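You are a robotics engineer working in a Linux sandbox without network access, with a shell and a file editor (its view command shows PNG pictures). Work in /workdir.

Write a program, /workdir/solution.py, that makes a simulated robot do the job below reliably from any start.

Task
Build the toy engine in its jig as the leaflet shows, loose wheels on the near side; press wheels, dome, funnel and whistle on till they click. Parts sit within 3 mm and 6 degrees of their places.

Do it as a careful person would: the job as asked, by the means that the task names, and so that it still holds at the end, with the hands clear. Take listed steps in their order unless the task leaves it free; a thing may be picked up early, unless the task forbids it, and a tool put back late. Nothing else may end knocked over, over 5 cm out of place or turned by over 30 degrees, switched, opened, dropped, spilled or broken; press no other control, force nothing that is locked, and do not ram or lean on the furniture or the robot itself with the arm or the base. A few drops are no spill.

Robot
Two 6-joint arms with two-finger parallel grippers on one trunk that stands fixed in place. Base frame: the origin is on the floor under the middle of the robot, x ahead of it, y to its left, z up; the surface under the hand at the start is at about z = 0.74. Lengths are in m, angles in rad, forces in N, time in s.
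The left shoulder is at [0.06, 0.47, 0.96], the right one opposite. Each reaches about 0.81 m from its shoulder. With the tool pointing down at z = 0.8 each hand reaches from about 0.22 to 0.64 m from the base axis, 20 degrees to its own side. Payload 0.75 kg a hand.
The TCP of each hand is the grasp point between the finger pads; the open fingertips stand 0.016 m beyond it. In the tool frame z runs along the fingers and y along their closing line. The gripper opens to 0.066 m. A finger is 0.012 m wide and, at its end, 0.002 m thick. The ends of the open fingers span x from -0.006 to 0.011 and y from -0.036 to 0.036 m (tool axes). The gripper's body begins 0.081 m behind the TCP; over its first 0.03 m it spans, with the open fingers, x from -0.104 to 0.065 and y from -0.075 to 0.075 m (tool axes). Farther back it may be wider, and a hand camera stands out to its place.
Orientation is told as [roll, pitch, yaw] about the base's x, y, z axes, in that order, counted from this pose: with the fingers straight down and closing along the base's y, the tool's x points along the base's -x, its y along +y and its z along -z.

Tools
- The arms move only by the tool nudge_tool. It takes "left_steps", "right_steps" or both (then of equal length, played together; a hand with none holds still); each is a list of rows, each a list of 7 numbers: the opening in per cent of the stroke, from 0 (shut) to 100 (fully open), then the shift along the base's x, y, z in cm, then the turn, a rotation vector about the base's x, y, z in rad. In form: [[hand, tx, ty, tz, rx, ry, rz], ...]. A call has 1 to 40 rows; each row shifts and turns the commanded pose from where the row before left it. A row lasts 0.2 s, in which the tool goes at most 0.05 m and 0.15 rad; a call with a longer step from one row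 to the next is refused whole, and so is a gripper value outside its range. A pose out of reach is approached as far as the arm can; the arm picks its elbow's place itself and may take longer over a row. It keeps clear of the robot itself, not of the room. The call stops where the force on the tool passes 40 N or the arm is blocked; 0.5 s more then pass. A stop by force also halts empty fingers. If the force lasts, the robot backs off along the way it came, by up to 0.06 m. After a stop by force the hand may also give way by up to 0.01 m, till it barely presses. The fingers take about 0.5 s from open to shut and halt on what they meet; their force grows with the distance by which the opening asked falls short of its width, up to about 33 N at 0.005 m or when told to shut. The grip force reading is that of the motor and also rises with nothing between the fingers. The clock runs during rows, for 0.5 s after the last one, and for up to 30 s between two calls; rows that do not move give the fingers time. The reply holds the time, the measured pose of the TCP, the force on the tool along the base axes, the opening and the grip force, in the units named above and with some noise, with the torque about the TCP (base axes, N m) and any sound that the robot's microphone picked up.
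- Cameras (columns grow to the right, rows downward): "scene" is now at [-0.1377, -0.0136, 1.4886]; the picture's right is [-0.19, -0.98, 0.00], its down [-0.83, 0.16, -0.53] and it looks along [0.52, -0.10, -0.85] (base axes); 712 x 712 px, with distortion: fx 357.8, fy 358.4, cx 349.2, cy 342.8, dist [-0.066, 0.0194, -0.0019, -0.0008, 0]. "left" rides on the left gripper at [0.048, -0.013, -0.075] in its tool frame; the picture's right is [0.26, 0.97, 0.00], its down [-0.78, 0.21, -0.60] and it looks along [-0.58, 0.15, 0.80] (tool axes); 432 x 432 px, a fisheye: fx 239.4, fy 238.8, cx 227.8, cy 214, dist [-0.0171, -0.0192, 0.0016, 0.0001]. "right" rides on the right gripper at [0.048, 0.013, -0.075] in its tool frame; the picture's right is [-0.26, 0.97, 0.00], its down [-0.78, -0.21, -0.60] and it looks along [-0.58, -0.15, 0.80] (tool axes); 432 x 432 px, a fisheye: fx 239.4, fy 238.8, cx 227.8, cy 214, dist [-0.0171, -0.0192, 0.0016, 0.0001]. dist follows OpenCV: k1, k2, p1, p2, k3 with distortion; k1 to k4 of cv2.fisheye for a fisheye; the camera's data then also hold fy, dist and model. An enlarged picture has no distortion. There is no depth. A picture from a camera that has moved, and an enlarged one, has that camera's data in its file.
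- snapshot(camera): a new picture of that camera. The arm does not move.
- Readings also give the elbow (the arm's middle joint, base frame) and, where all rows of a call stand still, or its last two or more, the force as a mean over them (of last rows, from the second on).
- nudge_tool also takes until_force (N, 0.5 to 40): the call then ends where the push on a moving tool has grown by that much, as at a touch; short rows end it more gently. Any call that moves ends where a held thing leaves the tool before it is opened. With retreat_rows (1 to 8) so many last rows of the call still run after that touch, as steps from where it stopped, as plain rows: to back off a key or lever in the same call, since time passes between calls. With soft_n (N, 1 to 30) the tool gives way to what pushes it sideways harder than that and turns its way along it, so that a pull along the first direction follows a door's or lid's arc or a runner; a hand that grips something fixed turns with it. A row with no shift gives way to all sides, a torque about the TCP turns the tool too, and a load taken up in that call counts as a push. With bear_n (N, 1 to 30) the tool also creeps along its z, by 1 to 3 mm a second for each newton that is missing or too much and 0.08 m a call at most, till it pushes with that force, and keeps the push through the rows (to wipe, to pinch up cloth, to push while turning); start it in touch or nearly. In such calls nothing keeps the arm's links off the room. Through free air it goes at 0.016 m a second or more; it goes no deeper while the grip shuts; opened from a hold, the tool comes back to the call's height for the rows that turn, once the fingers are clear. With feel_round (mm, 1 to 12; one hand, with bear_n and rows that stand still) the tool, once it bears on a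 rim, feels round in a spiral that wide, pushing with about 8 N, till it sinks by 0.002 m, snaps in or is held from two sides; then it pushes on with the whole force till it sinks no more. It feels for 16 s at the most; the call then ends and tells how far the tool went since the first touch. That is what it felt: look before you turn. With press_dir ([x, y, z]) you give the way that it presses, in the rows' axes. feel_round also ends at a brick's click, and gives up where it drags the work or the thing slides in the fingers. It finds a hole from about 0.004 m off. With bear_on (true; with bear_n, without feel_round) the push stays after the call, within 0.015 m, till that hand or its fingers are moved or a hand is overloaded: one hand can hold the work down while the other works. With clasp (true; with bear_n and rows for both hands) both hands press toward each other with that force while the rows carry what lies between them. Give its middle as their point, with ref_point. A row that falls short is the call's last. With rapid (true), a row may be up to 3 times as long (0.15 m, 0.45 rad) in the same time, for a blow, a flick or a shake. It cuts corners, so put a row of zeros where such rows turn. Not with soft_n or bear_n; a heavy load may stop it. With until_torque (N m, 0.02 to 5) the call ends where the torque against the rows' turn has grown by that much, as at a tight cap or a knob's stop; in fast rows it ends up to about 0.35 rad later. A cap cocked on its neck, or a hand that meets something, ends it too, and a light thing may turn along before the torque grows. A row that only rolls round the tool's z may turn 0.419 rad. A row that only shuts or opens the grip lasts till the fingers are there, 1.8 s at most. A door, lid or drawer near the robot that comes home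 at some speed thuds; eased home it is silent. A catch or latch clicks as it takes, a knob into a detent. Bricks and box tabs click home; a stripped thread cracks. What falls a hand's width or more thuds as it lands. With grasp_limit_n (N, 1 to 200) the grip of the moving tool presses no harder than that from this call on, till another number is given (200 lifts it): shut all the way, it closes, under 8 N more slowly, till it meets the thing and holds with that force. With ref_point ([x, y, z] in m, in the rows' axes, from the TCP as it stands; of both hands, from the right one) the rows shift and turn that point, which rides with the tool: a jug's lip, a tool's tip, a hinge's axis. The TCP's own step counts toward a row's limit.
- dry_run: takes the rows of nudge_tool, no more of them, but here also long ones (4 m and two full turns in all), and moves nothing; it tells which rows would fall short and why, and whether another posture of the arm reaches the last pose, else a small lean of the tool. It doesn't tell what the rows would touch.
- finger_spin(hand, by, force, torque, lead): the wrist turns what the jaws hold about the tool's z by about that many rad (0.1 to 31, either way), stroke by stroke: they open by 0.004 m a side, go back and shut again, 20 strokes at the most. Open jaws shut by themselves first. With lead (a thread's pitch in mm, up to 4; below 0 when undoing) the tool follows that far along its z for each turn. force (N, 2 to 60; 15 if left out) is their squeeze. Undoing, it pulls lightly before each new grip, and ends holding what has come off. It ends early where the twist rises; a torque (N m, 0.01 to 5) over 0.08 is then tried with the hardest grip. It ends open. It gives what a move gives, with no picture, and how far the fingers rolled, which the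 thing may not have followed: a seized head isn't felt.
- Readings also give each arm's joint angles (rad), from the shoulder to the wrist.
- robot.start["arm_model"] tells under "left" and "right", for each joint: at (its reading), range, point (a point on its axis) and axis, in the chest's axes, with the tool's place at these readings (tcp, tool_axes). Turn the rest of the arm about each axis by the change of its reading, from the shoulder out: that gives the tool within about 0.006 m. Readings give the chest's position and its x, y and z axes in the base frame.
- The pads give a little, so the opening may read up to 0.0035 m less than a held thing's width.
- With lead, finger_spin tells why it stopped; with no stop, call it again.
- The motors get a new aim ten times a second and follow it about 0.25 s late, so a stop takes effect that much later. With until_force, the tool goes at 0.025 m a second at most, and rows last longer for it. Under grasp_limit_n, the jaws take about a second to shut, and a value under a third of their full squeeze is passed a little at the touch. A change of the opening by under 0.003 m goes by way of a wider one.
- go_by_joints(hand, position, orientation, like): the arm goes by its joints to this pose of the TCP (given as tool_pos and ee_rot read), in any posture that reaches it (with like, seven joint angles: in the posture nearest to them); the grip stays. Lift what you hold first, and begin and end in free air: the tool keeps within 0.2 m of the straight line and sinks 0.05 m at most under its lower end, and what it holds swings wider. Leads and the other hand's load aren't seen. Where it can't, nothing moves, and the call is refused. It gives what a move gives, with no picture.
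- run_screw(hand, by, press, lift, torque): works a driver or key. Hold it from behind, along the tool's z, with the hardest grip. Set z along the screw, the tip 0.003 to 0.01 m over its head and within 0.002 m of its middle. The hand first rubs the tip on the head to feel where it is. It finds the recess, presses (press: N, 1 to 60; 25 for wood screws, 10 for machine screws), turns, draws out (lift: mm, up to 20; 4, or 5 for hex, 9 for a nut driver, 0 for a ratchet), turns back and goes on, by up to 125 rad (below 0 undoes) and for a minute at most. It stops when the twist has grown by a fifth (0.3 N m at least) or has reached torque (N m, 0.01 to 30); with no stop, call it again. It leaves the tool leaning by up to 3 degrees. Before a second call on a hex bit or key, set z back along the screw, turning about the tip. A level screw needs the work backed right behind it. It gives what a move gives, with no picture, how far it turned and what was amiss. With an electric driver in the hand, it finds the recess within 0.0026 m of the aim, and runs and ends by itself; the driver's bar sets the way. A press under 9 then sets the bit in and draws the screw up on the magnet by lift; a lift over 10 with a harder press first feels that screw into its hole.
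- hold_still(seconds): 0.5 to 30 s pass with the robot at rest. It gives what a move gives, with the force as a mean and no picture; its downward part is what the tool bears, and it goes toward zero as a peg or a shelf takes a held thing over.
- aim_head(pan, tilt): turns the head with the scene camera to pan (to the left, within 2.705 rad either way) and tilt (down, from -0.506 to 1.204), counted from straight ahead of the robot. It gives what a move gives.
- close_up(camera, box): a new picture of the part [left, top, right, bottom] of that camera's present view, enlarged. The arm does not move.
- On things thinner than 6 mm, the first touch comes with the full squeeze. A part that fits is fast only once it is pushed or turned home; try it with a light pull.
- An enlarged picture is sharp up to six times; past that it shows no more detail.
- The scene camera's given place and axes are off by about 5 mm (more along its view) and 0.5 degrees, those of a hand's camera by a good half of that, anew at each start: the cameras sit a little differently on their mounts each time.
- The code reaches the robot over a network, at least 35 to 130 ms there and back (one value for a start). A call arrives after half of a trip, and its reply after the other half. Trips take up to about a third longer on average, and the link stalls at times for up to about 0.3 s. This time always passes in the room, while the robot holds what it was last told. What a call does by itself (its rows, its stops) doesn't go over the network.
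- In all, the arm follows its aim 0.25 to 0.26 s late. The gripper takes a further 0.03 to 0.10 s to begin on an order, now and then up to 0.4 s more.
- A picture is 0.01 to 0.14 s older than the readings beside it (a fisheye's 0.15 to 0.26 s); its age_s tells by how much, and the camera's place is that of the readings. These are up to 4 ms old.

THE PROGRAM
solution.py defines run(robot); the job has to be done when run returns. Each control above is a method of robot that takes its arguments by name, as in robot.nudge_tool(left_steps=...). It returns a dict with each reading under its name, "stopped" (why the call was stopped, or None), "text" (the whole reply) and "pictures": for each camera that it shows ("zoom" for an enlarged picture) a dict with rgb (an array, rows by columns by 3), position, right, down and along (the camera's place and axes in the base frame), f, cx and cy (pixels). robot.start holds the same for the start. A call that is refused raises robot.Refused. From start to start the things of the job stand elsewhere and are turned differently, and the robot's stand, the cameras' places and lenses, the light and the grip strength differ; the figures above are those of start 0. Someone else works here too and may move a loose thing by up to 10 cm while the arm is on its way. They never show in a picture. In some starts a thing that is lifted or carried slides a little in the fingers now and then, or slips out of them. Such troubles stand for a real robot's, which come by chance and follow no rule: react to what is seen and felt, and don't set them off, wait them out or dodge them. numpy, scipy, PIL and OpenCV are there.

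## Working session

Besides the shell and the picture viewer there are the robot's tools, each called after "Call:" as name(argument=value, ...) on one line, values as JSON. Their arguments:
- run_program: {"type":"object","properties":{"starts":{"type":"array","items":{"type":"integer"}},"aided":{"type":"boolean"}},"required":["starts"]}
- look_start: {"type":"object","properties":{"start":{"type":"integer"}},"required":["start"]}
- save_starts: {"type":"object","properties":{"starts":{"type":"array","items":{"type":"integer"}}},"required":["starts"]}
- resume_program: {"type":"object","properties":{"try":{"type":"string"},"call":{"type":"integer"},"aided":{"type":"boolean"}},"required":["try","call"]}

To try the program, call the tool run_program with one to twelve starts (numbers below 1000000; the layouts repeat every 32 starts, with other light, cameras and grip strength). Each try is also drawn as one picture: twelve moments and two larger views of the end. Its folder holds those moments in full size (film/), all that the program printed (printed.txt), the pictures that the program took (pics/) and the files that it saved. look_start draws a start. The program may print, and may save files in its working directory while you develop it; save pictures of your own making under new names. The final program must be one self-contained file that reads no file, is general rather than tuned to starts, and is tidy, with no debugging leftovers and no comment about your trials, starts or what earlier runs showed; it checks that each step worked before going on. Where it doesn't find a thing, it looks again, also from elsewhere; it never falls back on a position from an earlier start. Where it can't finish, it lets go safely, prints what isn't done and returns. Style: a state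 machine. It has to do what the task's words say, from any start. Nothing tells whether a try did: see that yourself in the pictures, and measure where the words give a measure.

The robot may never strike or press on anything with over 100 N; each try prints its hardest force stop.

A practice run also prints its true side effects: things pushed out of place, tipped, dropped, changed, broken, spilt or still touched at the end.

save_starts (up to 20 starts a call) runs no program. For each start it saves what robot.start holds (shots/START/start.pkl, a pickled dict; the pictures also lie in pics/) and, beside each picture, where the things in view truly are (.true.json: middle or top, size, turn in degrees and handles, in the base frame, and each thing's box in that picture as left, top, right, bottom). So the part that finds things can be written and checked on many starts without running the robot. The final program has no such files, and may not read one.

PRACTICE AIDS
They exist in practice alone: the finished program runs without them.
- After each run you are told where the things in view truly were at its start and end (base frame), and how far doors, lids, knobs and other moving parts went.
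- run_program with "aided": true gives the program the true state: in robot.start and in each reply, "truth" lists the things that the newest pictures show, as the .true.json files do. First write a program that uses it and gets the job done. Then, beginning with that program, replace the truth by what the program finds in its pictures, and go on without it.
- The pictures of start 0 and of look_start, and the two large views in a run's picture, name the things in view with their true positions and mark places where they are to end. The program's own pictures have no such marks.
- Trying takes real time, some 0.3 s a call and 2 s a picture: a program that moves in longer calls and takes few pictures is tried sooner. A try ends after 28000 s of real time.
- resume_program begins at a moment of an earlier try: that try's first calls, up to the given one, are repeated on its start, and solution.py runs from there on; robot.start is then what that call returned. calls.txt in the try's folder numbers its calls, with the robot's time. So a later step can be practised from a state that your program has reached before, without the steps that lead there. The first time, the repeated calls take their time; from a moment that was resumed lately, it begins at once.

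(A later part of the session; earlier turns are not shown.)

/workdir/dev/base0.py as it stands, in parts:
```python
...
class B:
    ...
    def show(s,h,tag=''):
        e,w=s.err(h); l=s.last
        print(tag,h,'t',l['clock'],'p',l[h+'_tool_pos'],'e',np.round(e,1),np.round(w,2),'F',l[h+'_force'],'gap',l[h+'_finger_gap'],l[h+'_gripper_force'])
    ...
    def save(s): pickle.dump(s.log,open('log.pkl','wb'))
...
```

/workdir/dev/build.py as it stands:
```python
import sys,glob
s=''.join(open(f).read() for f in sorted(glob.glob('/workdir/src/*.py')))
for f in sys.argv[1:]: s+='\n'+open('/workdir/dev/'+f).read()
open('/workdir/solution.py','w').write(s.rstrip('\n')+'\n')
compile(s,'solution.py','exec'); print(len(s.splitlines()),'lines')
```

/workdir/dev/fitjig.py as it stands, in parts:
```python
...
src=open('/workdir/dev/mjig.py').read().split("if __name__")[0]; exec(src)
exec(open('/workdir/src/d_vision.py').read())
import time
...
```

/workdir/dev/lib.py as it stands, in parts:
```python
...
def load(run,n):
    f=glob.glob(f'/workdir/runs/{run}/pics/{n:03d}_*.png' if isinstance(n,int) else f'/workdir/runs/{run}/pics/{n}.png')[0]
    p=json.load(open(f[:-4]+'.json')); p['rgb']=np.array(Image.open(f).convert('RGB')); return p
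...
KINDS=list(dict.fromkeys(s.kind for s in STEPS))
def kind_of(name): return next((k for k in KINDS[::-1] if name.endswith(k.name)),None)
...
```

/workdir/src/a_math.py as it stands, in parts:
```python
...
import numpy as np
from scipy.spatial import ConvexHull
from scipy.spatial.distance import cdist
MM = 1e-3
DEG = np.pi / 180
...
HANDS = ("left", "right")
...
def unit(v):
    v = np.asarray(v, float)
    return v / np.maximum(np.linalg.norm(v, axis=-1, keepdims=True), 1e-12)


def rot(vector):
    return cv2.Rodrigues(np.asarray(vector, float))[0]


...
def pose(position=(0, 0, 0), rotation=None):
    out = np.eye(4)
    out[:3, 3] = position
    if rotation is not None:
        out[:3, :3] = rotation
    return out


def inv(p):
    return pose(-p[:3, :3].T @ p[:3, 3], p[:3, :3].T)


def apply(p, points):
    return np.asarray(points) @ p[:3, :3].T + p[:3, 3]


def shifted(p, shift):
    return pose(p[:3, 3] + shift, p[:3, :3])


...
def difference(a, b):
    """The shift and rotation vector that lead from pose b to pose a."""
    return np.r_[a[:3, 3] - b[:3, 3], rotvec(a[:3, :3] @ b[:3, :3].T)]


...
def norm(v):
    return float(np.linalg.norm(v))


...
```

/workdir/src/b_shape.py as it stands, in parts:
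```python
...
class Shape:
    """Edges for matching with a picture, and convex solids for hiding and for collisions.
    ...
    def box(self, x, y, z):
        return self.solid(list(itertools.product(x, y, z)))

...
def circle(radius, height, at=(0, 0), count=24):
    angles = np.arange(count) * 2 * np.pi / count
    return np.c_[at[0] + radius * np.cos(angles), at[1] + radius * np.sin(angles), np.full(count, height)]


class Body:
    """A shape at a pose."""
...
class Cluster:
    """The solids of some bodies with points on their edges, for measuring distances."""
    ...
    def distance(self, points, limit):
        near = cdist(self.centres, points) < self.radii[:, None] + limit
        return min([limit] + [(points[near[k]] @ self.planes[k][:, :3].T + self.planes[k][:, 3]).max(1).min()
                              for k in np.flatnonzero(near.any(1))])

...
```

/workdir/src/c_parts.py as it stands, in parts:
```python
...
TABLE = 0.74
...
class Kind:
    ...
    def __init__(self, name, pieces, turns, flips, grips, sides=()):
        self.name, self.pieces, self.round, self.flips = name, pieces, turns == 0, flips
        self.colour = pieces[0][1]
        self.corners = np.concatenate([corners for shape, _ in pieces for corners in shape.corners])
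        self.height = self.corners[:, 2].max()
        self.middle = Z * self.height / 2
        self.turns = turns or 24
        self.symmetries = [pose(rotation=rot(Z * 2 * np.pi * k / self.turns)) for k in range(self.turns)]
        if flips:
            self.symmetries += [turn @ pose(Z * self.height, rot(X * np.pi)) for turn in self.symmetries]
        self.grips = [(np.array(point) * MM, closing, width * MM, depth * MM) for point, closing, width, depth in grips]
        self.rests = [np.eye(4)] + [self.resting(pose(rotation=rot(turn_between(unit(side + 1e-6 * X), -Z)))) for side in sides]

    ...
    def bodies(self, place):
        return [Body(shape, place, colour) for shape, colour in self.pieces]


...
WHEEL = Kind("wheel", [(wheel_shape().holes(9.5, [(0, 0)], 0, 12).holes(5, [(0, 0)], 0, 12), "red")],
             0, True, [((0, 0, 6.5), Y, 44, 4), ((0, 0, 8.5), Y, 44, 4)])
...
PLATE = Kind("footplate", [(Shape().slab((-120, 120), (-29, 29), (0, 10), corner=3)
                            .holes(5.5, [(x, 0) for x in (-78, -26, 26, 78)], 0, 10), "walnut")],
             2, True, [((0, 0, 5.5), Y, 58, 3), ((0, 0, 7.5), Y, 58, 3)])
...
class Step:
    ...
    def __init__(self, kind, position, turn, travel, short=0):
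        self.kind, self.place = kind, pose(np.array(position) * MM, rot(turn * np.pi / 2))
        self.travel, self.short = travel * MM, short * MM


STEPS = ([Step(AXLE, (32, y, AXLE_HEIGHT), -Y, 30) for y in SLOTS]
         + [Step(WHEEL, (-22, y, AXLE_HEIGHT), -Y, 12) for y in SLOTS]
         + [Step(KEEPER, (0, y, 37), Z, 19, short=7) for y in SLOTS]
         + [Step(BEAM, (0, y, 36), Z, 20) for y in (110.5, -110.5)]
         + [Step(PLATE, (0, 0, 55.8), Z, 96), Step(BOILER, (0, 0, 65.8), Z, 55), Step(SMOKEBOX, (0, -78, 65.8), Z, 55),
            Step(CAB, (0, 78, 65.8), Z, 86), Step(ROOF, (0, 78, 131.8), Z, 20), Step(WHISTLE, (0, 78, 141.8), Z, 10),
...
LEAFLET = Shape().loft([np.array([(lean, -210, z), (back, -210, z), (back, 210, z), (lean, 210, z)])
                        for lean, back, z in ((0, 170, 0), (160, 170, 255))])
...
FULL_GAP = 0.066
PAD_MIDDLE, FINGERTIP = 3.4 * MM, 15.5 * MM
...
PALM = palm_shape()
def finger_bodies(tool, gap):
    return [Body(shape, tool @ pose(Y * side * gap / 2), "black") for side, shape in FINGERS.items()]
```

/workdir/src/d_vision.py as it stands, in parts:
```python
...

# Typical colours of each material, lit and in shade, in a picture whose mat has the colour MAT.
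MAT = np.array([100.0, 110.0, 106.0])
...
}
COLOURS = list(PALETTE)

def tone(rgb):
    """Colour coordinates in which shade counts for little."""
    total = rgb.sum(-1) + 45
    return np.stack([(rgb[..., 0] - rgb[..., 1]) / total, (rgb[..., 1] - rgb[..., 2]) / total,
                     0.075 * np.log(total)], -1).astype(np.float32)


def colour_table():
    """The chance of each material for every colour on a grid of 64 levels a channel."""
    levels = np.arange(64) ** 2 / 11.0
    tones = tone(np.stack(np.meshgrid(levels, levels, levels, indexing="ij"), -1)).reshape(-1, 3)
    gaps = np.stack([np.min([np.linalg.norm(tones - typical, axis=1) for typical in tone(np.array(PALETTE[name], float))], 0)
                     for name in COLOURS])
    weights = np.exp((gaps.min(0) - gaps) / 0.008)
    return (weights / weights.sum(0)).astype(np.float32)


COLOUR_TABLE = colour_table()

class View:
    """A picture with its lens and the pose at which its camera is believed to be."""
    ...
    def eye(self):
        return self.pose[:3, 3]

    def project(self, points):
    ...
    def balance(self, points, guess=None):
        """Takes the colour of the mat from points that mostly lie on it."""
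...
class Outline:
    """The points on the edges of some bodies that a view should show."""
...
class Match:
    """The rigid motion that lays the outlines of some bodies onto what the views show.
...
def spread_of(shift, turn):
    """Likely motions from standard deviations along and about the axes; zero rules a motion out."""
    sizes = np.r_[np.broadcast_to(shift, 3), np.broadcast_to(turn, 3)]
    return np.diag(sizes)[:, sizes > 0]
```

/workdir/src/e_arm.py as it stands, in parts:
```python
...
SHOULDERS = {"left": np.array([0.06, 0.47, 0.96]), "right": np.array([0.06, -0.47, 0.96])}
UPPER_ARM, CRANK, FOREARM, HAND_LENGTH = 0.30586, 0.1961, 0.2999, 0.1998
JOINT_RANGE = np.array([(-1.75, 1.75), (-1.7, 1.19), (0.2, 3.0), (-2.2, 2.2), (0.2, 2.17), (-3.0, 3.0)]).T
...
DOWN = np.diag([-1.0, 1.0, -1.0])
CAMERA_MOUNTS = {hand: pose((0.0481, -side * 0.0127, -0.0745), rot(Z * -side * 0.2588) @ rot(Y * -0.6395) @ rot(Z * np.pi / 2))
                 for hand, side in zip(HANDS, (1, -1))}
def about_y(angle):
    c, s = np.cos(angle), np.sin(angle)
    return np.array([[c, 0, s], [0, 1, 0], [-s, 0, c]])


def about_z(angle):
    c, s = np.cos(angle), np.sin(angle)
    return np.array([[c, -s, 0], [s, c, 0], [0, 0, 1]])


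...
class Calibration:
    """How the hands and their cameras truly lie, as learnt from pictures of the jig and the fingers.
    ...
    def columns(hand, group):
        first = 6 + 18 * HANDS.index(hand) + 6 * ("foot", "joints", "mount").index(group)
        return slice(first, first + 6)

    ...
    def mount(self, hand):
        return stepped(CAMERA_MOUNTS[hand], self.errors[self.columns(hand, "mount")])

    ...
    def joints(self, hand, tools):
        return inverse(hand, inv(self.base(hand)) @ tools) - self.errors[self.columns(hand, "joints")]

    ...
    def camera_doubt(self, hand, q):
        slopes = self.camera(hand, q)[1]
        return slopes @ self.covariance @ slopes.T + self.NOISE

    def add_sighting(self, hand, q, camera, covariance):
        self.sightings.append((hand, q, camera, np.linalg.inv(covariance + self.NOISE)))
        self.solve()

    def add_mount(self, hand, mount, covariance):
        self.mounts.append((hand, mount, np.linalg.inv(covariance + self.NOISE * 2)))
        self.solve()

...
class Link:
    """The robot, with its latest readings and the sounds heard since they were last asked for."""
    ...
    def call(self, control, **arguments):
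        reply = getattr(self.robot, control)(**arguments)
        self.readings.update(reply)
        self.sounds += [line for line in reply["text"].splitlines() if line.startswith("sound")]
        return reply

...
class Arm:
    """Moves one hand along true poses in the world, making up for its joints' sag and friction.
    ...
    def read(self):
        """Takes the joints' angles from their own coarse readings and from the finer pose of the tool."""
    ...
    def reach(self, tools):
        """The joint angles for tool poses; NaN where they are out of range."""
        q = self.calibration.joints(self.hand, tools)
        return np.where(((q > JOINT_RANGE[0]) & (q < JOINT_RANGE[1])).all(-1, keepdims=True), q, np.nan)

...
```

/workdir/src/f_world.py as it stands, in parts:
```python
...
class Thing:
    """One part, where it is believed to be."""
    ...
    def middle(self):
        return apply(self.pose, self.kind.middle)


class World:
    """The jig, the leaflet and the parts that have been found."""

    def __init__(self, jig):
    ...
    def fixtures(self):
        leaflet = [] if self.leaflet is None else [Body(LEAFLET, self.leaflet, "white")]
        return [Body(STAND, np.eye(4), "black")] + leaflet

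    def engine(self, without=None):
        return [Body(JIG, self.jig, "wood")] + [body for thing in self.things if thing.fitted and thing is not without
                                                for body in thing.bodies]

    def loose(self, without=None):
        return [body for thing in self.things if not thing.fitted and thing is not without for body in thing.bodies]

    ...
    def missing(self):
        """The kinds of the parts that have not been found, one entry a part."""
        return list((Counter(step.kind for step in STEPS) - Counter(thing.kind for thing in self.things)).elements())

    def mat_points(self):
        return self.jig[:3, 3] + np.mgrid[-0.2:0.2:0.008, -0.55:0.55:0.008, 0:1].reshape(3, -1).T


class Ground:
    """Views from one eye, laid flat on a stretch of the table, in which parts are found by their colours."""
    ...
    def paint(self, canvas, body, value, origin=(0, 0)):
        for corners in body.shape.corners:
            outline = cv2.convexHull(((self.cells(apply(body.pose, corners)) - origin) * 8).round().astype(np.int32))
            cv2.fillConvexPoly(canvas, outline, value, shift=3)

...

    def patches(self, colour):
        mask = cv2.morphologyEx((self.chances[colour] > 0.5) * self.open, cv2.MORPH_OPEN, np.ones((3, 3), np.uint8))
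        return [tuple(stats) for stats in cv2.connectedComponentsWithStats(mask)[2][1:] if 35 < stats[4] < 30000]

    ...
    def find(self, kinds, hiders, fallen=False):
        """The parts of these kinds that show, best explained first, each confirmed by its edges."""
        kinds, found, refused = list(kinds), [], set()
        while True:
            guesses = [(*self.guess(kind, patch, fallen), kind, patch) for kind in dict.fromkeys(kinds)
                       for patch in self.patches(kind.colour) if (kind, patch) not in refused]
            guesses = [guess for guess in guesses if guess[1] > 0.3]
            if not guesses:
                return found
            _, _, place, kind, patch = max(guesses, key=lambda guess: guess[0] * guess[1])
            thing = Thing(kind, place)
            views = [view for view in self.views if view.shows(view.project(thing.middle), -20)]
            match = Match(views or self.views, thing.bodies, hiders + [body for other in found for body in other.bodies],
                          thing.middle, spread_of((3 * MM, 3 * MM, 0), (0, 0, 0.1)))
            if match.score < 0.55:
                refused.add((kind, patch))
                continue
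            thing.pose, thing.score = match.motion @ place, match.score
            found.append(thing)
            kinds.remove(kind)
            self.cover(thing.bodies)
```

```bash
cd /workdir && python3 - <<'E'
s=open('src/d_vision.py').read()
a=s.index("# Typical colours"); b=s.index("COLOURS = list(PALETTE)")
s=s[:a]+'''# The colours of each material from shade to glare, in a picture whose mat has the colour MAT.
MAT = np.array([100.0, 110.0, 106.0])
PALETTE = {
    "mat": [(46, 52, 48), (62, 70, 65), (82, 90, 86), (94, 107, 106), (110, 117, 112), (111, 126, 126), (132, 146, 144)],
    "wood": [(84, 62, 36), (120, 94, 60), (131, 114, 86), (173, 143, 108), (165, 150, 122), (206, 193, 167), (235, 225, 205)],
    "walnut": [(28, 16, 6), (46, 26, 5), (86, 55, 28), (95, 67, 46), (104, 80, 66), (139, 125, 124), (185, 182, 188)],
    "red": [(60, 10, 3), (96, 18, 5), (173, 52, 36), (163, 67, 59), (170, 100, 96)],
    "yellow": [(80, 62, 4), (133, 108, 3), (198, 166, 27), (206, 176, 66), (179, 161, 86)],
    "green": [(6, 36, 10), (14, 59, 15), (30, 90, 42), (66, 130, 83), (114, 162, 136)],
    "blue": [(2, 26, 64), (16, 52, 93), (43, 99, 176), (102, 139, 202), (74, 96, 125)],
    "white": [(156, 164, 170), (175, 195, 207), (210, 213, 218), (235, 244, 251)],
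    "black": [(6, 9, 10), (16, 14, 9), (21, 18, 25), (41, 37, 41), (49, 48, 55), (83, 87, 97), (120, 124, 138)],
}
'''+s[b:]
a=s.index("def colour_table"); b=s.index("COLOUR_TABLE = ")
s=s[:a]+'''def colour_table():
    """The chance of each material for every colour on a grid of 64 levels a channel."""
    levels = np.arange(64) ** 2 / 11.0
    colours = np.stack(np.meshgrid(levels, levels, levels, indexing="ij"), -1).reshape(-1, 3)
    gaps = np.stack([cKDTree(tone(np.concatenate([np.linspace(a, b, 12) for a, b in zip(ramp, ramp[1:])]))).query(tone(colours))[0]
                     for ramp in PALETTE.values()])
    weights = np.exp((gaps.min(0) - gaps) / (0.004 + 1.0 / (colours.sum(1) + 45)))
    return (weights / weights.sum(0)).astype(np.float32)


'''+s[b:]
open('src/d_vision.py','w').write(s)
s=open('src/a_math.py').read()
s=s.replace("import ConvexHull","import ConvexHull, cKDTree")
open('src/a_math.py','w').write(s)
E
cat > dev/col4.py <<'E'
import time; t0=time.time()
exec(open('/workdir/dev/lib.py').read()); print('load',time.time()-t0)
C=pickle.load(open('/workdir/tmp/colc.pkl','rb')); print(COLOURS)
for hand in (0,1):
  for c,s in C.items():
    s=s[s[:,3]==hand]; l=np.sqrt(s[:,:3]*11).round().clip(0,63).astype(int); print('%7s'%c,(COLOUR_TABLE[:,(l[:,0]*64+l[:,1])*64+l[:,2]].mean(1)*100).round().astype(int))
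E
python3 dev/col4.py; python3 dev/det.py 0 2 5 8 10 1 | grep -v "   off"
```

```text
load 3.725313425064087
['mat', 'wood', 'walnut', 'red', 'yellow', 'green', 'blue', 'white', 'black']
    mat [96  0  1  0  0  0  0  2  1]
   wood [ 0 98  2  0  0  0  0  0  0]
 walnut [ 0  4 95  0  0  0  0  0  0]
    red [ 0  0  3 97  0  0  0  0  0]
 yellow [  0   0   0   0 100   0   0   0   0]
  green [  0   0   0   0   0 100   0   0   0]
   blue [  0   0   0   0   0   0 100   0   0]
  white [ 1  0 13  0  0  0  0 86  0]
  black [ 4  0  1  0  0  0  0  0 94]
    mat [94  0  0  0  0  0  0  3  3]
   wood [ 0 93  6  0  0  0  0  0  0]
 walnut [ 0 11 88  0  0  0  0  0  0]
    red [ 0  0 10 90  0  0  0  0  0]
 yellow [ 0  0  0  0 99  0  0  0  0]
  green [  0   0   0   0   0 100   0   0   0]
   blue [ 0  0  0  0  0  0 99  0  1]
  white [ 3  0  4  0  0  0  0 91  2]
  black [ 4  0  0  0  0  0  0  1 94]
0 leaflet 0.88 [0.26 0.06] t 1.4 13.1 missing [] scores foo1.00 boi1.00 cab1.00 smo0.80 axl0.99 axl0.99 buf1.00 axl0.99 fun0.98 whe1.00 roo0.91 whe1.00 whe1.00 dom1.00 kee0.98 buf0.99 kee1.00 whi1.00 kee0.93
   err [-0.73  3.31 -0.15] [1.77 1.22 0.46]
2 leaflet 0.78 [ 0.18 -0.11] t 1.1 13.1 missing [] scores foo0.99 boi1.00 cab1.00 smo0.87 axl1.00 axl1.00 buf1.00 buf1.00 whe1.00 whe1.00 whe1.00 fun0.97 dom1.00 axl0.97 whi1.00 roo0.91 kee1.00 kee1.00 kee1.00
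   err [1.26 1.84 0.02] [0.65 0.97 0.2 ]
5 leaflet 0.86 [0.24 0.11] t 1.0 13.1 missing [] scores foo1.00 boi0.90 cab1.00 smo1.00 buf0.99 axl1.00 buf1.00 axl1.00 whe1.00 fun0.95 roo0.91 whe1.00 whe1.00 dom1.00 kee1.00 kee1.00 kee1.00 axl1.00 whi1.00
   err [-5.62 13.33  0.01] [1.18 1.16 0.31]
8 leaflet 0.87 [0.22 0.04] t 0.9 14.0 missing ['buffer beam'] scores foo0.97 boi0.82 cab0.99 smo0.94 roo0.89 buf1.00 axl0.99 axl1.00 axl0.99 whe1.00 whe1.00 whe0.99 dom1.00 fun0.98 kee1.00 kee0.99 whi0.97 kee0.99
   err [ 4.5  -4.53 -0.02] [1.02 1.81 0.3 ]
10 leaflet 0.90 [0.27 0.01] t 1.1 16.3 missing [] scores foo1.00 boi0.89 cab1.00 smo0.81 axl1.00 buf1.00 axl1.00 axl0.99 buf1.00 fun0.98 whe1.00 whe1.00 whe1.00 kee1.00 dom1.00 roo0.90 kee1.00 whi1.00 kee1.00
   err [1.14 7.32 0.15] [0.29 0.57 0.39]
1 leaflet 0.85 [0.25 0.06] t 0.9 29.7 missing [] scores boi0.93 foo0.99 cab1.00 smo0.78 axl1.00 axl1.00 axl1.00 buf1.00 whe1.00 whe1.00 dom1.00 fun0.99 kee1.00 whe0.97 whi1.00 roo0.86 kee0.57 kee1.00 buf1.00
   err [-3.45 -2.79 -2.1 ] [21.22  7.26  8.3 ]
```

```bash
cd /workdir && cat > src/g_plan.py <<'E'
# ----------------------------------------------------------------------------- planning

PARKING = {hand: pose((0.25, side * 0.55, 1.12), DOWN) for hand, side in zip(HANDS, (1, -1))}
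HOVER = 0.05


@functools.cache
def hand_cluster(gap_in_mm):
    return Cluster(finger_bodies(np.eye(4), gap_in_mm * MM) + [Body(PALM, np.eye(4))])


FOREARM_CLUSTER = Cluster([Body(Shape().box((-35, 35), (-35, 35), (-300, 0)), np.eye(4))])


class Grasp:
    """Where the hand is in a part's frame: one of the part's grips, leaning about the closing line."""

    def __init__(self, grip, lean):
        point, closing, self.width, depth = grip
        along = rot(closing * lean) @ -Z
        turn = np.c_[np.cross(closing, along), closing, along]
        self.tool = pose(point - turn @ (PAD_MIDDLE, 0, FINGERTIP - depth), turn)
        self.opening = min(FULL_GAP, self.width + 11 * MM)
        self.release = min(FULL_GAP, self.width + 5 * MM)


@functools.cache
def grasps_of(kind):
    """The grasps in which only the pads touch the part."""
    part = Cluster(kind.bodies(np.eye(4)))
    grasps = [Grasp(grip, side * lean * DEG) for grip in kind.grips
              for lean in (0, 12, 24, 35, 45, 55, 65, 80, 95, 110, 125, 135, 145, 160, 180) for side in (1, -1)[:1 + (0 < lean < 180)]]
    return [grasp for grasp in grasps if part.clearance(hand_cluster(round(grasp.width / MM) + 8), grasp.tool, 0.01) > 2 * MM]


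def strain(q):
    """A cost for postures near the joints' limits or with a stretched elbow; infinite out of reach."""
    room = np.minimum(q - JOINT_RANGE[0], JOINT_RANGE[1] - q) - 0.12
    cost = (np.maximum(0, 1 - room / (0.3, 0.2, 0.65, 0.8, 0.3, 0.6)) ** 2) @ (1, 1, 4, 1, 1, 1)
    return np.where((room > 0).all(-1), cost + 0.05 * np.abs(q[..., 5]), np.inf)


class Choice:
    """A pose of a part at which an arm can hold it with a grasp."""

    def __init__(self, cost, arm, grasp, place):
        self.cost, self.arm, self.grasp, self.place = cost, arm, grasp, place
        self.tool = place @ grasp.tool


class Planner:
    """Chooses grasps and ways among the things that stand on the table."""

    def __init__(self, world, arms, without=None):
        self.world, self.arms = world, arms
        self.obstacles = Cluster(world.bodies(without))

    def clearance(self, arm, cluster, q, limit):
        """How far the hand and the forearm keep from things, and how high the hand's lowest point is."""
        tool = arm.calibration.tool(arm.hand, q)
        forearm = pose(tool[:3, 3] - tool[:3, 2] * HAND_LENGTH, about_z(q[0]) @ about_y(q[1] + q[2]))
        room = self.obstacles.clearance(cluster, tool, limit)
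        if forearm[2, 3] < TABLE + 0.3:
            room = min(room, self.obstacles.clearance(FOREARM_CLUSTER, forearm, limit))
        return room, (cluster.points @ tool[2, :3]).min() + tool[2, 3] - TABLE

    @staticmethod
    def posture_costs(arm, grasp, places, lift):
        tools = places @ grasp.tool
        costs = np.maximum(strain(arm.reach(tools)), 0.5 * strain(arm.reach(pose(lift) @ tools)))
        lean = np.arccos(np.clip(-tools[..., 2, 2], -1, 1))
        return np.where(lean < 70 * DEG, costs + (lean / 0.8) ** 2, np.inf)

    def choose(self, arm, grasp, places, gap, lift, bound=np.inf):
        """The best of some poses of a part for this grasp, or None."""
        costs, best = self.posture_costs(arm, grasp, places, lift), None
        for k in np.argsort(costs):
            if costs[k] >= bound:
                break
            room, height = self.clearance(arm, hand_cluster(round(gap / MM)), arm.reach(places[k] @ grasp.tool), 0.01)
            cost = costs[k] + 3 * (1 - room / 0.01) ** 3 + max(0, 1 - height / 0.004)
            if room > 0.6 * MM and height > 1.2 * MM and cost < bound:
                best, bound = Choice(cost, arm, grasp, places[k]), cost
        return best

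    def pick(self, arm, grasp, kind, place, bound=np.inf):
        return self.choose(arm, grasp, place @ kind.symmetries, grasp.opening, Z * HOVER, bound)

    def fit(self, arm, grasp, step, bound=np.inf):
        places = pose(Z * step.short) @ self.world.jig @ step.place @ step.kind.symmetries
        return self.choose(arm, grasp, places, grasp.release, step.entry * (step.travel + 0.015), bound)

    def every(self, kind, choose):
        choices = (choose(arm, grasp) for arm in self.arms.values() for grasp in grasps_of(kind))
        return sorted(filter(None, choices), key=lambda choice: choice.cost)

    def spots(self, kind, rest):
        """Poses at which a part can be set down clear of everything else, and what their crowding costs."""
        jig = self.world.jig[:3, 3]
        grid = jig + np.mgrid[-0.19:0.2:0.02, -0.45:0.45:0.025, 0:1].reshape(3, -1).T
        radius = np.linalg.norm(apply(rest, kind.corners)[:, :2], axis=1).max()
        room = np.array([self.obstacles.distance(np.array([point + Z * 0.004, point + Z * 0.11]), radius + 0.07) for point in grid]) - radius
        turns = [pose(rotation=rot(Z * yaw)) @ rest for yaw in np.arange(12) * np.pi / 6]
        turns = turns[:1] if kind.round and rest[2, 2] > 0.9 else turns
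        free = np.flatnonzero(room > (-0.05 if kind is PLATE else 0.02))
        return (np.array([pose(grid[k]) @ turn for k in free for turn in turns]),
                np.repeat(2 * (1 - room[free] / 0.07) ** 2, len(turns)))

    def relay(self, kind, picks, onward, rest):
        """A pick and a place to set the part down from which one of the onward grasps can take it."""
        spots, crowding = self.spots(kind, rest)
        places = spots[:, None] @ kind.symmetries[::len(kind.symmetries) // 16 + 1]

        def bounds(choices):
            return np.array([choice.cost + self.posture_costs(choice.arm, choice.grasp, places, Z * HOVER).min(1) for choice in choices])

        first, second = bounds(picks), bounds(onward) if onward else np.zeros((1, len(spots)))
        part, best, bound = Cluster(kind.bodies(np.eye(4))), None, np.inf
        for k in np.argsort(crowding + first.min(0) + second.min(0))[:60]:
            if crowding[k] + first[:, k].min() + second[:, k].min() >= bound:
                break
            if self.obstacles.clearance(part, spots[k], 0.02) < 0.015:
                continue
            legs = []
            for choices, costs in ((picks, first), (onward, second))[:1 + bool(onward)]:
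                tried = [(choices[i], self.pick(choices[i].arm, choices[i].grasp, kind, spots[k])) for i in np.argsort(costs[:, k])[:2]]
                legs.append(min([(end.cost + at.cost, end, at) for end, at in tried if at], key=lambda leg: leg[0], default=(np.inf,)))
            if crowding[k] + sum(leg[0] for leg in legs) < bound:
                bound = crowding[k] + sum(leg[0] for leg in legs)
                best = (bound, *legs[0][1:])
        return best

    def plan(self, thing, step):
        """The cost, the pick, and either the fit or a place on the table that leads toward it."""
        kind = thing.kind
        picks = self.every(kind, lambda arm, grasp: self.pick(arm, grasp, kind, thing.pose))
        fits = self.every(kind, lambda arm, grasp: self.fit(arm, grasp, step))
        plans = [(pick.cost + fit.cost, pick, fit, True) for pick in picks for fit in fits
                 if pick.arm is fit.arm and pick.grasp is fit.grasp]
        if picks and fits and min([plan[0] for plan in plans], default=np.inf) > picks[0].cost + fits[0].cost + 3:
            relay = self.relay(kind, picks[:8], fits[:6], kind.rests[0])
            plans += [(relay[0] + 2, *relay[1:], False)] if relay else []
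        for rest in kind.rests[1:] if picks and fits and not plans else ():
            if abs(rest[2, 2] - thing.pose[2, 2]) > 0.5 and (relay := self.relay(kind, picks[:8], [], rest)):
                plans.append((relay[0] + 10, *relay[1:], False))
        return min(plans, key=lambda plan: plan[0], default=None)

    def raised(self, arm, cluster, q, level):
        """The posture in which the hand's lowest point is up at a level, drawn in as far as the reach needs."""
        tool = arm.calibration.tool(arm.hand, q)
        lift = Z * max(0, level - self.clearance(arm, cluster, q, 0)[1])
        inward = unit((SHOULDERS[arm.hand] - tool[:3, 3] + tool[:3, 2] * HAND_LENGTH) * (1, 1, 0))
        options = arm.reach(np.array([shifted(tool, lift + inward * pull) for pull in np.arange(0, 0.25, 0.01)]))
        return next((option for option in options if option[2] > min(q[2], 0.55)), q + (0, -2 * lift[2], 0, 0, 0, 0))

    def route(self, arm, cluster, goal, margin=0.02):
        """Postures that lead the hand to the goal over everything in between."""
        ends = [(arm.calibration.tool(arm.hand, q)[:3, 3], self.clearance(arm, cluster, q, margin)[0]) for q in (arm.goal, goal)]

        def shortfall(q):
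            place = arm.calibration.tool(arm.hand, q)[:3, 3]
            room, height = self.clearance(arm, cluster, q, margin)
            return min([margin] + [room + 0.2 * norm(place - end) for end, room in ends]) - min(room, height + 0.01) - 2 * MM

        routes = []
        for level in (0.085, 0.13, 0.18, 0.23, 0.29):
            knots = [arm.goal] + [self.raised(arm, cluster, q, level) for q in (arm.goal, goal)] + [goal]
            path = [q for a, b in zip(knots, knots[1:]) for q in np.linspace(a, b, int(norm((b - a) * (5, 5, 4, 2, 2, 1)) / 0.15) + 2)]
            routes.append((max(map(shortfall, path)), knots[1:]))
            if routes[-1][0] <= 0:
                break
        return min(routes, key=lambda route: route[0])[1]


E
python3 - <<'E'
s=open('/workdir/src/c_parts.py').read()
s=s.replace('''        self.travel, self.short = travel * MM, short * MM
''','''        self.travel, self.short, self.entry = travel * MM, short * MM, -X if kind is WHEEL else Z
''')
s=s.replace('''        self.symmetries = [pose(rotation=rot(Z * 2 * np.pi * k / self.turns)) for k in range(self.turns)]
        if flips:
            self.symmetries += [turn @ pose(Z * self.height, rot(X * np.pi)) for turn in self.symmetries]
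''','''        self.symmetries = np.array([pose(rotation=rot(Z * 2 * np.pi * k / self.turns)) for k in range(self.turns)])
        if flips:
            self.symmetries = np.r_[self.symmetries, self.symmetries @ pose(Z * self.height, rot(X * np.pi))]
''')
open('/workdir/src/c_parts.py','w').write(s)
E
cat > dev/plan_test.py <<'E'
exec(open('/workdir/dev/lib.py').read())
S,W=pickle.load(open('/workdir/tmp/col.pkl','rb'))
class FL:
    readings={}
def fake_arms(jig):
    cal=Calibration(jig[:3,3]); arms={}
    for h in HANDS:
        a=Arm.__new__(Arm); a.hand=h; a.calibration=cal; a.q=a.goal=a.reach(PARKING[h]); arms[h]=a
    return arms
def lean(c): return round(np.degrees(np.arccos(-c.tool[2,2])))
if __name__=='__main__':
  print({k.name:len(grasps_of(k)) for k in KINDS})
  for st in map(int,sys.argv[1:]):
    w=World(W[st][0]); w.leaflet=W[st][1]; w.things=[Thing(kind_of(n),p) for n,p in W[st][2]]; arms=fake_arms(w.jig); t0=time.time(); out=[]
    for step in STEPS:
        for n in range(4):
            c=[t for t in w.things if t.kind is step.kind and not t.fitted]
            if not c: out.append(step.kind.name+' none'); break
            t=c[0]; p=Planner(w,arms,t).plan(t,step)
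            if p is None: out.append(f'{step.kind.name} NOPLAN'); t.fitted=True; t.pose=w.jig@step.place; break
            out.append(f'{step.kind.name[:4]} {p[1].arm.hand[0]}{lean(p[1])}>{lean(p[2])} {p[1].cost:.1f}+{p[2].cost:.1f}'+('' if p[3] else ' RELAY'))
            if p[3]: t.fitted=True; t.pose=w.jig@step.place; break
            t.pose=p[2].place
    print(st,'%.0fs'%(time.time()-t0),'; '.join(out))
E
python3 dev/plan_test.py 0 1 2
```

```text
{'axle': 42, 'wheel': 56, 'keeper': 56, 'buffer beam': 56, 'footplate': 36, 'boiler': 28, 'smokebox': 56, 'cab': 28, 'roof': 56, 'whistle': 56, 'dome': 56, 'funnel': 28}
0 39s axle l45>45 1.8+1.1 RELAY; axle r45>45 1.0+2.5; axle l0>0 0.0+0.0 RELAY; axle r45>47 1.0+2.6; axle r45>47 1.8+2.7; wheel NOPLAN; whee l24>24 1.0+0.9 RELAY; whee r45>45 1.7+3.8; whee l0>0 0.0+0.1 RELAY; whee r45>45 1.7+4.4; keep r20>20 0.6+0.3 RELAY; keep r12>12 0.1+1.8; keep l0>0 0.0+0.0 RELAY; keep r0>0 0.0+1.6; keep r0>0 0.1+1.6; buffer beam NOPLAN; buff r20>20 0.5+0.3; footplate NOPLAN; boil r12>12 0.2+0.1; smok r0>0 0.1+0.1; cab r12>12 0.1+0.2; roof r0>0 0.2+0.5; whis r12>12 0.6+0.8; dome r12>12 0.2+0.7; funn r0>0 0.0+0.0
1 23s axle l45>45 1.0+2.5; axle l45>47 1.0+2.8; axle r55>35 2.5+2.1; whee l35>55 1.1+2.2; whee l35>55 1.0+4.6; wheel NOPLAN; keeper NOPLAN; keeper NOPLAN; keep l0>0 0.0+0.0 RELAY; keep r24>24 0.4+3.5; buff l12>12 0.2+0.7; buffer beam NOPLAN; footplate NOPLAN; boil r45>45 1.6+3.1; smok r24>24 0.3+0.5; cab r0>0 0.0+0.0 RELAY; cab l35>35 0.7+0.7; roof NOPLAN; whis r45>45 1.4+3.0; dome r24>24 0.5+1.4; funnel none
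2 46s axle l45>45 1.0+2.5; axle l45>45 1.0+2.5; axle l45>45 1.0+2.5; whee l45>47 1.4+1.9; whee l45>47 1.4+2.2; whee l45>47 1.5+2.7; keeper NOPLAN; keep l0>0 0.0+1.6; keep l12>12 0.1+0.1 RELAY; keep l12>12 0.1+2.0; buff l12>12 0.2+0.1; buff l12>12 0.2+0.1 RELAY; buff r0>0 0.1+1.7; footplate NOPLAN; boiler NOPLAN; smok r12>12 0.2+0.1; cab r12>12 0.2+0.1 RELAY; cab l0>0 0.0+0.0; roof r0>0 0.1+0.2 RELAY; roof l0>0 0.2+0.4; whis r0>0 0.0+0.0 RELAY; whis l0>0 0.0+0.4; dome r24>24 0.5+0.9; funn r12>12 0.1+0.1
```

```bash
cd /workdir && python3 - <<'E'
s=open('dev/plan_test.py').read()
s=s.replace("""if p is None: out.append(f'{step.kind.name} NOPLAN');""","""if p is None: out.append(f'{step.kind.name} NOPLAN '+why(w,arms,t,step));""")
s=s.replace("if __name__","""def why(w,arms,t,step):
    P=Planner(w,arms,t); k=t.kind
    picks=P.every(k,lambda a,g:P.pick(a,g,k,t.pose)); fits=P.every(k,lambda a,g:P.fit(a,g,step))
    def raw(places,lift,gap):
        r=[]
        for a in arms.values():
            for g in grasps_of(k):
                c=P.posture_costs(a,g,places,lift)
                for i in np.flatnonzero(np.isfinite(c))[:6]: r.append(P.clearance(a,hand_cluster(round(getattr(g,gap)/MM)),a.reach(places[i]@g.tool),.01))
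        return (len(r),np.round(np.array(max(r,key=min))*1e3,1).tolist()) if r else 0
    return f'[at {t.middle[:2]} picks {len(picks)} {raw(t.pose@k.symmetries,Z*HOVER,"opening") if not picks else ""} fits {len(fits)} {raw(pose(Z*step.short)@w.jig@step.place@k.symmetries,step.entry*(step.travel+.015),"release") if not fits else ""}]'
if __name__""")
s=s.replace("""'; '.join(out))""","""'\\n   '.join(o for o in out if 'NOPLAN' in o) if os.environ.get('Q') else '; '.join(out))""")
open('dev/plan_test.py','w').write(s)
E
Q=1 python3 dev/plan_test.py 0 1 2
```

```text
{'axle': 42, 'wheel': 56, 'keeper': 56, 'buffer beam': 56, 'footplate': 36, 'boiler': 28, 'smokebox': 56, 'cab': 28, 'roof': 56, 'whistle': 56, 'dome': 56, 'funnel': 28}
0 52s wheel NOPLAN [at [ 0.57 -0.02] picks 0 (17, [-5.8, 2.4]) fits 26 ]
   buffer beam NOPLAN [at [ 0.38 -0.06] picks 28  fits 0 (50, [0.1, 42.0])]
   footplate NOPLAN [at [ 0.63 -0.19] picks 0 0 fits 13 ]
1 29s wheel NOPLAN [at [0.65 0.07] picks 0 0 fits 22 ]
   keeper NOPLAN [at [0.59 0.23] picks 16  fits 0 (37, [-0.6, 50.9])]
   keeper NOPLAN [at [0.44 0.43] picks 25  fits 0 (13, [-4.9, 47.0])]
   buffer beam NOPLAN [at [0.59 0.05] picks 0 0 fits 16 ]
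   footplate NOPLAN [at [ 0.42 -0.05] picks 18  fits 0 (19, [-7.2, 56.3])]
   roof NOPLAN [at [ 0.73 -0.42] picks 0 (24, [10.0, 1.2]) fits 34 ]
2 52s keeper NOPLAN [at [0.49 0.02] picks 0 (25, [-8.7, 4.2]) fits 1 ]
   footplate NOPLAN [at [ 0.35 -0.02] picks 0 (83, [-3.5, 3.5]) fits 11 ]
   boiler NOPLAN [at [ 0.52 -0.06] picks 0 (18, [-0.9, 10.9]) fits 15 ]
```

```bash
cd /workdir && cat > src/h_skills.py <<'E'
# ----------------------------------------------------------------------------- seeing

class Trouble(Exception):
    """A step did not work."""


class Eyes:
    """Keeps the world up to date with the head camera and the hands' cameras."""

    def __init__(self, link):
        self.link, self.mats = link, {}

    def head_view(self, world):
        view = View(self.link.call("snapshot", camera="scene")["pictures"]["scene"])
        view.balance(world.mat_points())
        return view

    def enlarged(self, whole, world, point, radius):
        """The head camera's enlarged view of a ball about a point."""
        half = min(whole.focal[0] * radius / norm(point - whole.eye), whole.size.min() / 2)
        u, v = whole.project(point).clip(half, whole.size - half)
        box = [int(u - half), int(v - half), int(u + half), int(v + half)]
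        view = View(self.link.call("close_up", camera="scene", box=box)["pictures"]["zoom"])
        view.balance(world.mat_points(), whole.mat)
        return view

    def find_jig(self):
        """A world with the jig and the leaflet in it, or None."""
        ahead = 0.7 * self.link.readings["head pan, tilt"][0]
        world = World(pose((0.48, ahead, TABLE)))
        whole = self.head_view(world)
        for offset in (0, 0.08, -0.08, 0.18, -0.18):
            world.jig = pose((0.48, ahead + offset, TABLE))
            world.jig = Match([whole], world.engine(), [], world.jig[:3, 3], spread_of((0.05, 0.05, 0), (0, 0, 0.03))).motion @ world.jig
            close = self.enlarged(whole, world, world.jig[:3, 3] + Z * 0.05, 0.19)
            match = Match([close], world.engine(), [], world.jig[:3, 3], spread_of((0.005, 0.005, 0), (0, 0, 0.02)))
            if match.score > 0.6:
                world.jig = match.motion @ world.jig
                break
        else:
            return None
        guesses = [shifted(world.jig, np.array([x, y, 0])) for x in (0.2, 0.3) for y in (-0.07, 0.07)]
        matches = [(Match([whole], [Body(LEAFLET, guess, "white")], world.engine(), guess[:3, 3],
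                          spread_of((0.04, 0.04, 0), (0, 0, 0.15))), guess) for guess in guesses]
        match, guess = max(matches, key=lambda pair: pair[0].score)
        world.leaflet = match.motion @ guess
        return world

    def survey(self, world, fallen):
        """Finds all loose parts anew with the head camera; those that it cannot see there are kept."""
        whole, jig = self.head_view(world), world.jig[:3, 3]
        views = [self.enlarged(whole, world, np.array([x, jig[1] + y, TABLE]), radius)
                 for x, radius in ((0.63, 0.25), (0.36, 0.26)) for y in (0, 0.38, -0.38)]
        known = world.fixtures() + world.engine()
        ground = Ground(views, jig[:2] - (0.245, 0.62), jig[:2] + (0.37, 0.62), known)
        hidden = [thing for thing in world.things if not thing.fitted and ground.hidden(thing)]
        world.things = [thing for thing in world.things if thing.fitted]
        world.things += ground.find(world.missing(), known, fallen)
        for thing in hidden:
            if thing.kind in world.missing() and all(norm(thing.middle - other.middle) > 0.02 for other in world.things):
                world.things.append(thing)

    def hand_view(self, arm, world):
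        self.link.call("hold_still", seconds=0.5)
        arm.read()
        view = View(self.link.call("snapshot", camera=arm.hand)["pictures"][arm.hand])
        view.pose = arm.calibration.camera(arm.hand, arm.q)[0]
        view.balance(world.mat_points(), self.mats.get(arm.hand))
        self.mats[arm.hand] = view.mat
        view.fingers = finger_bodies(arm.tool, arm.gap)
        return view

    @staticmethod
    def camera_spread(arm, shift, turn):
        """The likely motions of the world about the hand's camera."""
        doubt = 2 * arm.calibration.camera_doubt(arm.hand, arm.q) + np.diag(np.repeat([shift, turn], 3) ** 2)
        return np.linalg.cholesky(doubt)

    def sight_engine(self, arm, view, world, held=(), without=None):
        """Matches the engine and learns from it. Gives the motion from where it was believed to where it is seen."""
        hiders = view.fingers + list(held) + world.loose(without)
        match = Match([view], world.engine(without), hiders, view.eye, self.camera_spread(arm, 0.8 * MM, 0.003))
        view.matches = getattr(view, "matches", []) + [match]
        if match.score < 0.55 or match.count < 40:
            return None
        seen = inv(match.motion) @ view.pose
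        arm.calibration.add_sighting(arm.hand, arm.q, seen, match.covariance)
        view.pose = arm.calibration.camera(arm.hand, arm.q)[0]
        view.fingers = finger_bodies(arm.tool, arm.gap)
        return view.pose @ inv(seen)

    def sight_fingers(self, arm, views_and_gaps):
        """Learns the camera's mount from how it sees the fingers."""
        for view, gap in views_and_gaps:
            view.pose = arm.calibration.mount(arm.hand)
            match = Match([view], finger_bodies(np.eye(4), gap), [], view.eye, spread_of(3 * MM, 0.005))
            view.matches = [match]
            if match.score > 0.6:
                arm.calibration.add_mount(arm.hand, inv(match.motion) @ view.pose, match.covariance)

    def locate(self, arm, view, world, thing, doubt):
        """Matches a loose part where it is believed to lie. Tells whether it was there."""
        height = np.sqrt(arm.calibration.camera_doubt(arm.hand, arm.q)[2, 2] + (0.5 * MM) ** 2)
        turn = 0 if thing.kind.round and thing.upright else 10 * doubt
        match = Match([view], thing.bodies, view.fingers + world.bodies(thing), thing.middle,
                      spread_of((doubt, doubt, height), (0, 0, turn)))
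        view.matches = getattr(view, "matches", []) + [match]
        if match.score < 0.62 or match.count < 15:
            return False
        thing.pose = match.motion @ thing.pose
        return True

    def search_near(self, view, world, thing, radius, fallen):
        """Looks for a part about the place where it was. Tells whether it was found."""
        known = view.fingers + world.bodies(thing)
        ground = Ground([view], thing.middle[:2] - radius, thing.middle[:2] + radius, known)
        for other in ground.find([thing.kind], known, fallen):
            thing.pose = other.pose
            return True
        return False

    def sight_held(self, arm, view, world, thing, hold):
        """Matches the part in the fingers. Gives the hand's pose in the part's frame, or None."""
        tool = arm.tool
        for slide, swing in ((1.5 * MM, 0.03), (5 * MM, 0.2)):
            spread = np.kron(np.eye(2), tool[:3, :3]) @ spread_of((slide, 0.7 * MM, slide), (0.02, swing, 0.02))
            place = tool @ inv(hold)
            match = Match([view], thing.kind.bodies(place), view.fingers + world.bodies(thing),
                          apply(tool, (PAD_MIDDLE, 0, FINGERTIP - 3 * MM)), spread)
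            view.matches = getattr(view, "matches", []) + [match]
            if match.score > 0.65:
                return inv(match.motion @ place) @ tool
        return None


# ----------------------------------------------------------------------------- handling

class Hands:
    """What the arms can do with the parts."""

    def __init__(self, link, eyes, arms, world):
        self.link, self.eyes, self.arms, self.world = link, eyes, arms, world
        self.calibrated, self.out = set(), None

    def park(self):
        if self.out:
            self.travel(self.out, PARKING[self.out.hand])
            self.out = None

    def travel(self, arm, tool, held=None, hold=None, opening=None):
        """Takes the hand to a pose by a way that clears everything, once the other arm is out of the way."""
        if self.out is not arm:
            self.park()
            self.out = arm
        bodies = finger_bodies(np.eye(4), max(arm.opening, arm.gap, opening or 0)) + [Body(PALM, np.eye(4))]
        cluster = Cluster(bodies + (held.kind.bodies(inv(hold)) if held else []))
        goal = arm.calibration.joints(arm.hand, tool)
        if not np.isfinite(goal).all():
            raise Trouble("a pose is out of reach")
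        route = Planner(self.world, self.arms, held).route(arm, cluster, goal, 0.02 if arm in self.calibrated else 0.045)
        arm.opening = arm.opening if opening is None else opening
        if not arm.swing(*route):
            raise Trouble("the arm was stopped on its way")

    def calibrate(self, arm):
        """Looks at the jig from the postures that tell the most about the arm, and at the fingers."""
        random, jig = np.random.default_rng(0), self.world.jig[:3, 3]
        planner, postures = Planner(self.world, self.arms), []
        toward = unit((SHOULDERS[arm.hand] - jig) * (1, 1, 0))
        for _ in range(3000):
            place = jig + toward * random.uniform(0, 0.3) + random.uniform((-0.1, -0.1, 0.12), (0.1, 0.1, 0.26))
            tool = pose(place, rot(np.r_[random.normal(0, 0.45, 2), 0]) @ rot(Z * random.uniform(-np.pi, np.pi)) @ DOWN)
            camera, q = tool @ CAMERA_MOUNTS[arm.hand], arm.reach(tool)
            if strain(q) < 2 and camera[:3, 2] @ unit(jig + Z * 0.04 - camera[:3, 3]) > 0.88 and len(postures) < 150:
                room, height = planner.clearance(arm, hand_cluster(66), q, 0.05)
                postures += [(q, tool, norm(jig - camera[:3, 3]))] if room >= 0.05 and height > 0.11 else []

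        def worth(posture):
            noise = np.repeat([posture[2] ** 2 * 0.01, posture[2] * 0.008], 3) ** 2
            return np.linalg.slogdet(arm.calibration.camera_doubt(arm.hand, posture[0]) / noise + np.eye(6))[1]

        seen, fingers = 0, []
        for gap in [FULL_GAP, 0.02, 0.04] * 4:
            if seen < 7 and postures:
                self.travel(arm, postures.pop(max(range(len(postures)), key=lambda k: worth(postures[k])))[1], opening=gap)
                view = self.eyes.hand_view(arm, self.world)
                seen += self.eyes.sight_engine(arm, view, self.world) is not None
                self.eyes.sight_fingers(arm, [(view, arm.gap)])
        if seen < 4:
            raise Trouble(f"the {arm.hand} hand's camera does not find the jig")
        self.calibrated.add(arm)


E
python3 - <<'E'
s=open('/workdir/src/f_world.py').read()
s=s.replace('''        return apply(self.pose, self.kind.middle)
''','''        return apply(self.pose, self.kind.middle)

    @property
    def upright(self):
        return abs(self.pose[2, 2]) > 0.95
''')
s=s.replace('''    def patches(self, colour):''','''    def hidden(self, thing):
        """Whether most of a part would not show."""
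        mask = np.zeros_like(self.open)
        for body in thing.bodies:
            self.paint(mask, body, 1)
        return (mask & self.open).sum() <= 0.5 * mask.sum()

    def patches(self, colour):''')
s=s.replace("if match.score < 0.55:","if match.score < 0.62:")
open('/workdir/src/f_world.py','w').write(s)
E
cat > dev/dbg.py <<'E'
import pickle,time,sys,traceback
from PIL import Image
np.set_printoptions(precision=2,suppress=True,linewidth=200)
_out=open('o.txt','w'); _t0=time.time(); _n=[0]; _L=[None]
def P(*a): print('%4.0f'%(_L[0].readings.get('clock',0) if _L[0] else 0),*a,file=_out,flush=True)
def mm(v): return np.round(np.asarray(v)*1e3,1)
_vi=View.__init__
def _view(self,p): _vi(self,p); self.rgb=np.asarray(p['rgb']); self.picture=p
View.__init__=_view
_mi=Match.__init__
def _match(self,views,bodies,hiders,pivot,spread):
    _mi(self,views,bodies,hiders,pivot,spread); v=views[0]
    if v.fisheye:
        o=Outline(v,bodies,hiders,self.motion); v.drawn=getattr(v,'drawn',[])+[(v.project(apply(self.motion,o.points)),o.rim,self.score)]
        im=cv2.resize(v.rgb,None,fx=1.5,fy=1.5,interpolation=cv2.INTER_CUBIC)
        for k,(uv,rim,sc) in enumerate(v.drawn):
            col=[(0,255,0),(255,0,255),(0,255,255),(255,255,0)][k%4]
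            for u,w in uv: cv2.circle(im,(int(((u+.5)*1.5-.5)*16),int(((w+.5)*1.5-.5)*16)),11,col,-1,cv2.LINE_AA,4)
            cv2.putText(im,'%.2f'%sc,(5,60+20*k),0,.6,col,2)
        Image.fromarray(im).save('v%03d.jpg'%v.number,quality=90)
Match.__init__=_match
_hv=Eyes.hand_view
def _hand_view(self,arm,world):
    v=_hv(self,arm,world); _n[0]+=1; v.number=_n[0]
    pickle.dump(dict(picture=v.picture,pose=v.pose,mat=v.mat,tool=arm.tool,gap=arm.gap,hand=arm.hand,jig=world.jig,leaflet=world.leaflet,things=[(t.kind.name,t.pose,t.fitted) for t in world.things]),open('v%03d.pkl'%v.number,'wb'))
    return v
Eyes.hand_view=_hand_view
def setup(robot):
    link=Link(robot); _L[0]=link; cal=Calibration(np.array([.48,0,.78])); arms={h:Arm(link,h,cal) for h in HANDS}; eyes=Eyes(link)
    for h,a in arms.items(): a.swing(a.reach(PARKING[h]))
    world=eyes.find_jig(); eyes.survey(world,False); P('jig',world.jig[:3,3],'missing',[k.name for k in world.missing()])
    pickle.dump((world.jig,world.leaflet,[(t.kind.name,t.pose) for t in world.things]),open('world.pkl','wb'))
    return link,arms,eyes,world,Hands(link,eyes,arms,world)
E
cat > dev/e8.py <<'E'
def run(robot):
    link,arms,eyes,world,H=setup(robot)
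    a=arms['left' if world.jig[1,3]>0 else 'right']; H.calibrate(a); cal=a.calibration
    for h,q,seen,tr in cal.sightings: P('res',mm(difference(seen,cal.camera(h,q)[0])),'sd',mm(np.sqrt(np.diag(np.linalg.inv(tr)))))
    for h,seen,tr in cal.mounts: P('mount',mm(difference(seen,CAMERA_MOUNTS[h])),'sd',mm(np.sqrt(np.diag(np.linalg.inv(tr)))))
    P(mm(cal.errors[:6]),mm(cal.errors[cal.columns(a.hand,'joints')]),mm(cal.errors[cal.columns(a.hand,'mount')]))
E
python3 dev/build.py dbg.py e8.py
```

```text
1499 lines
```

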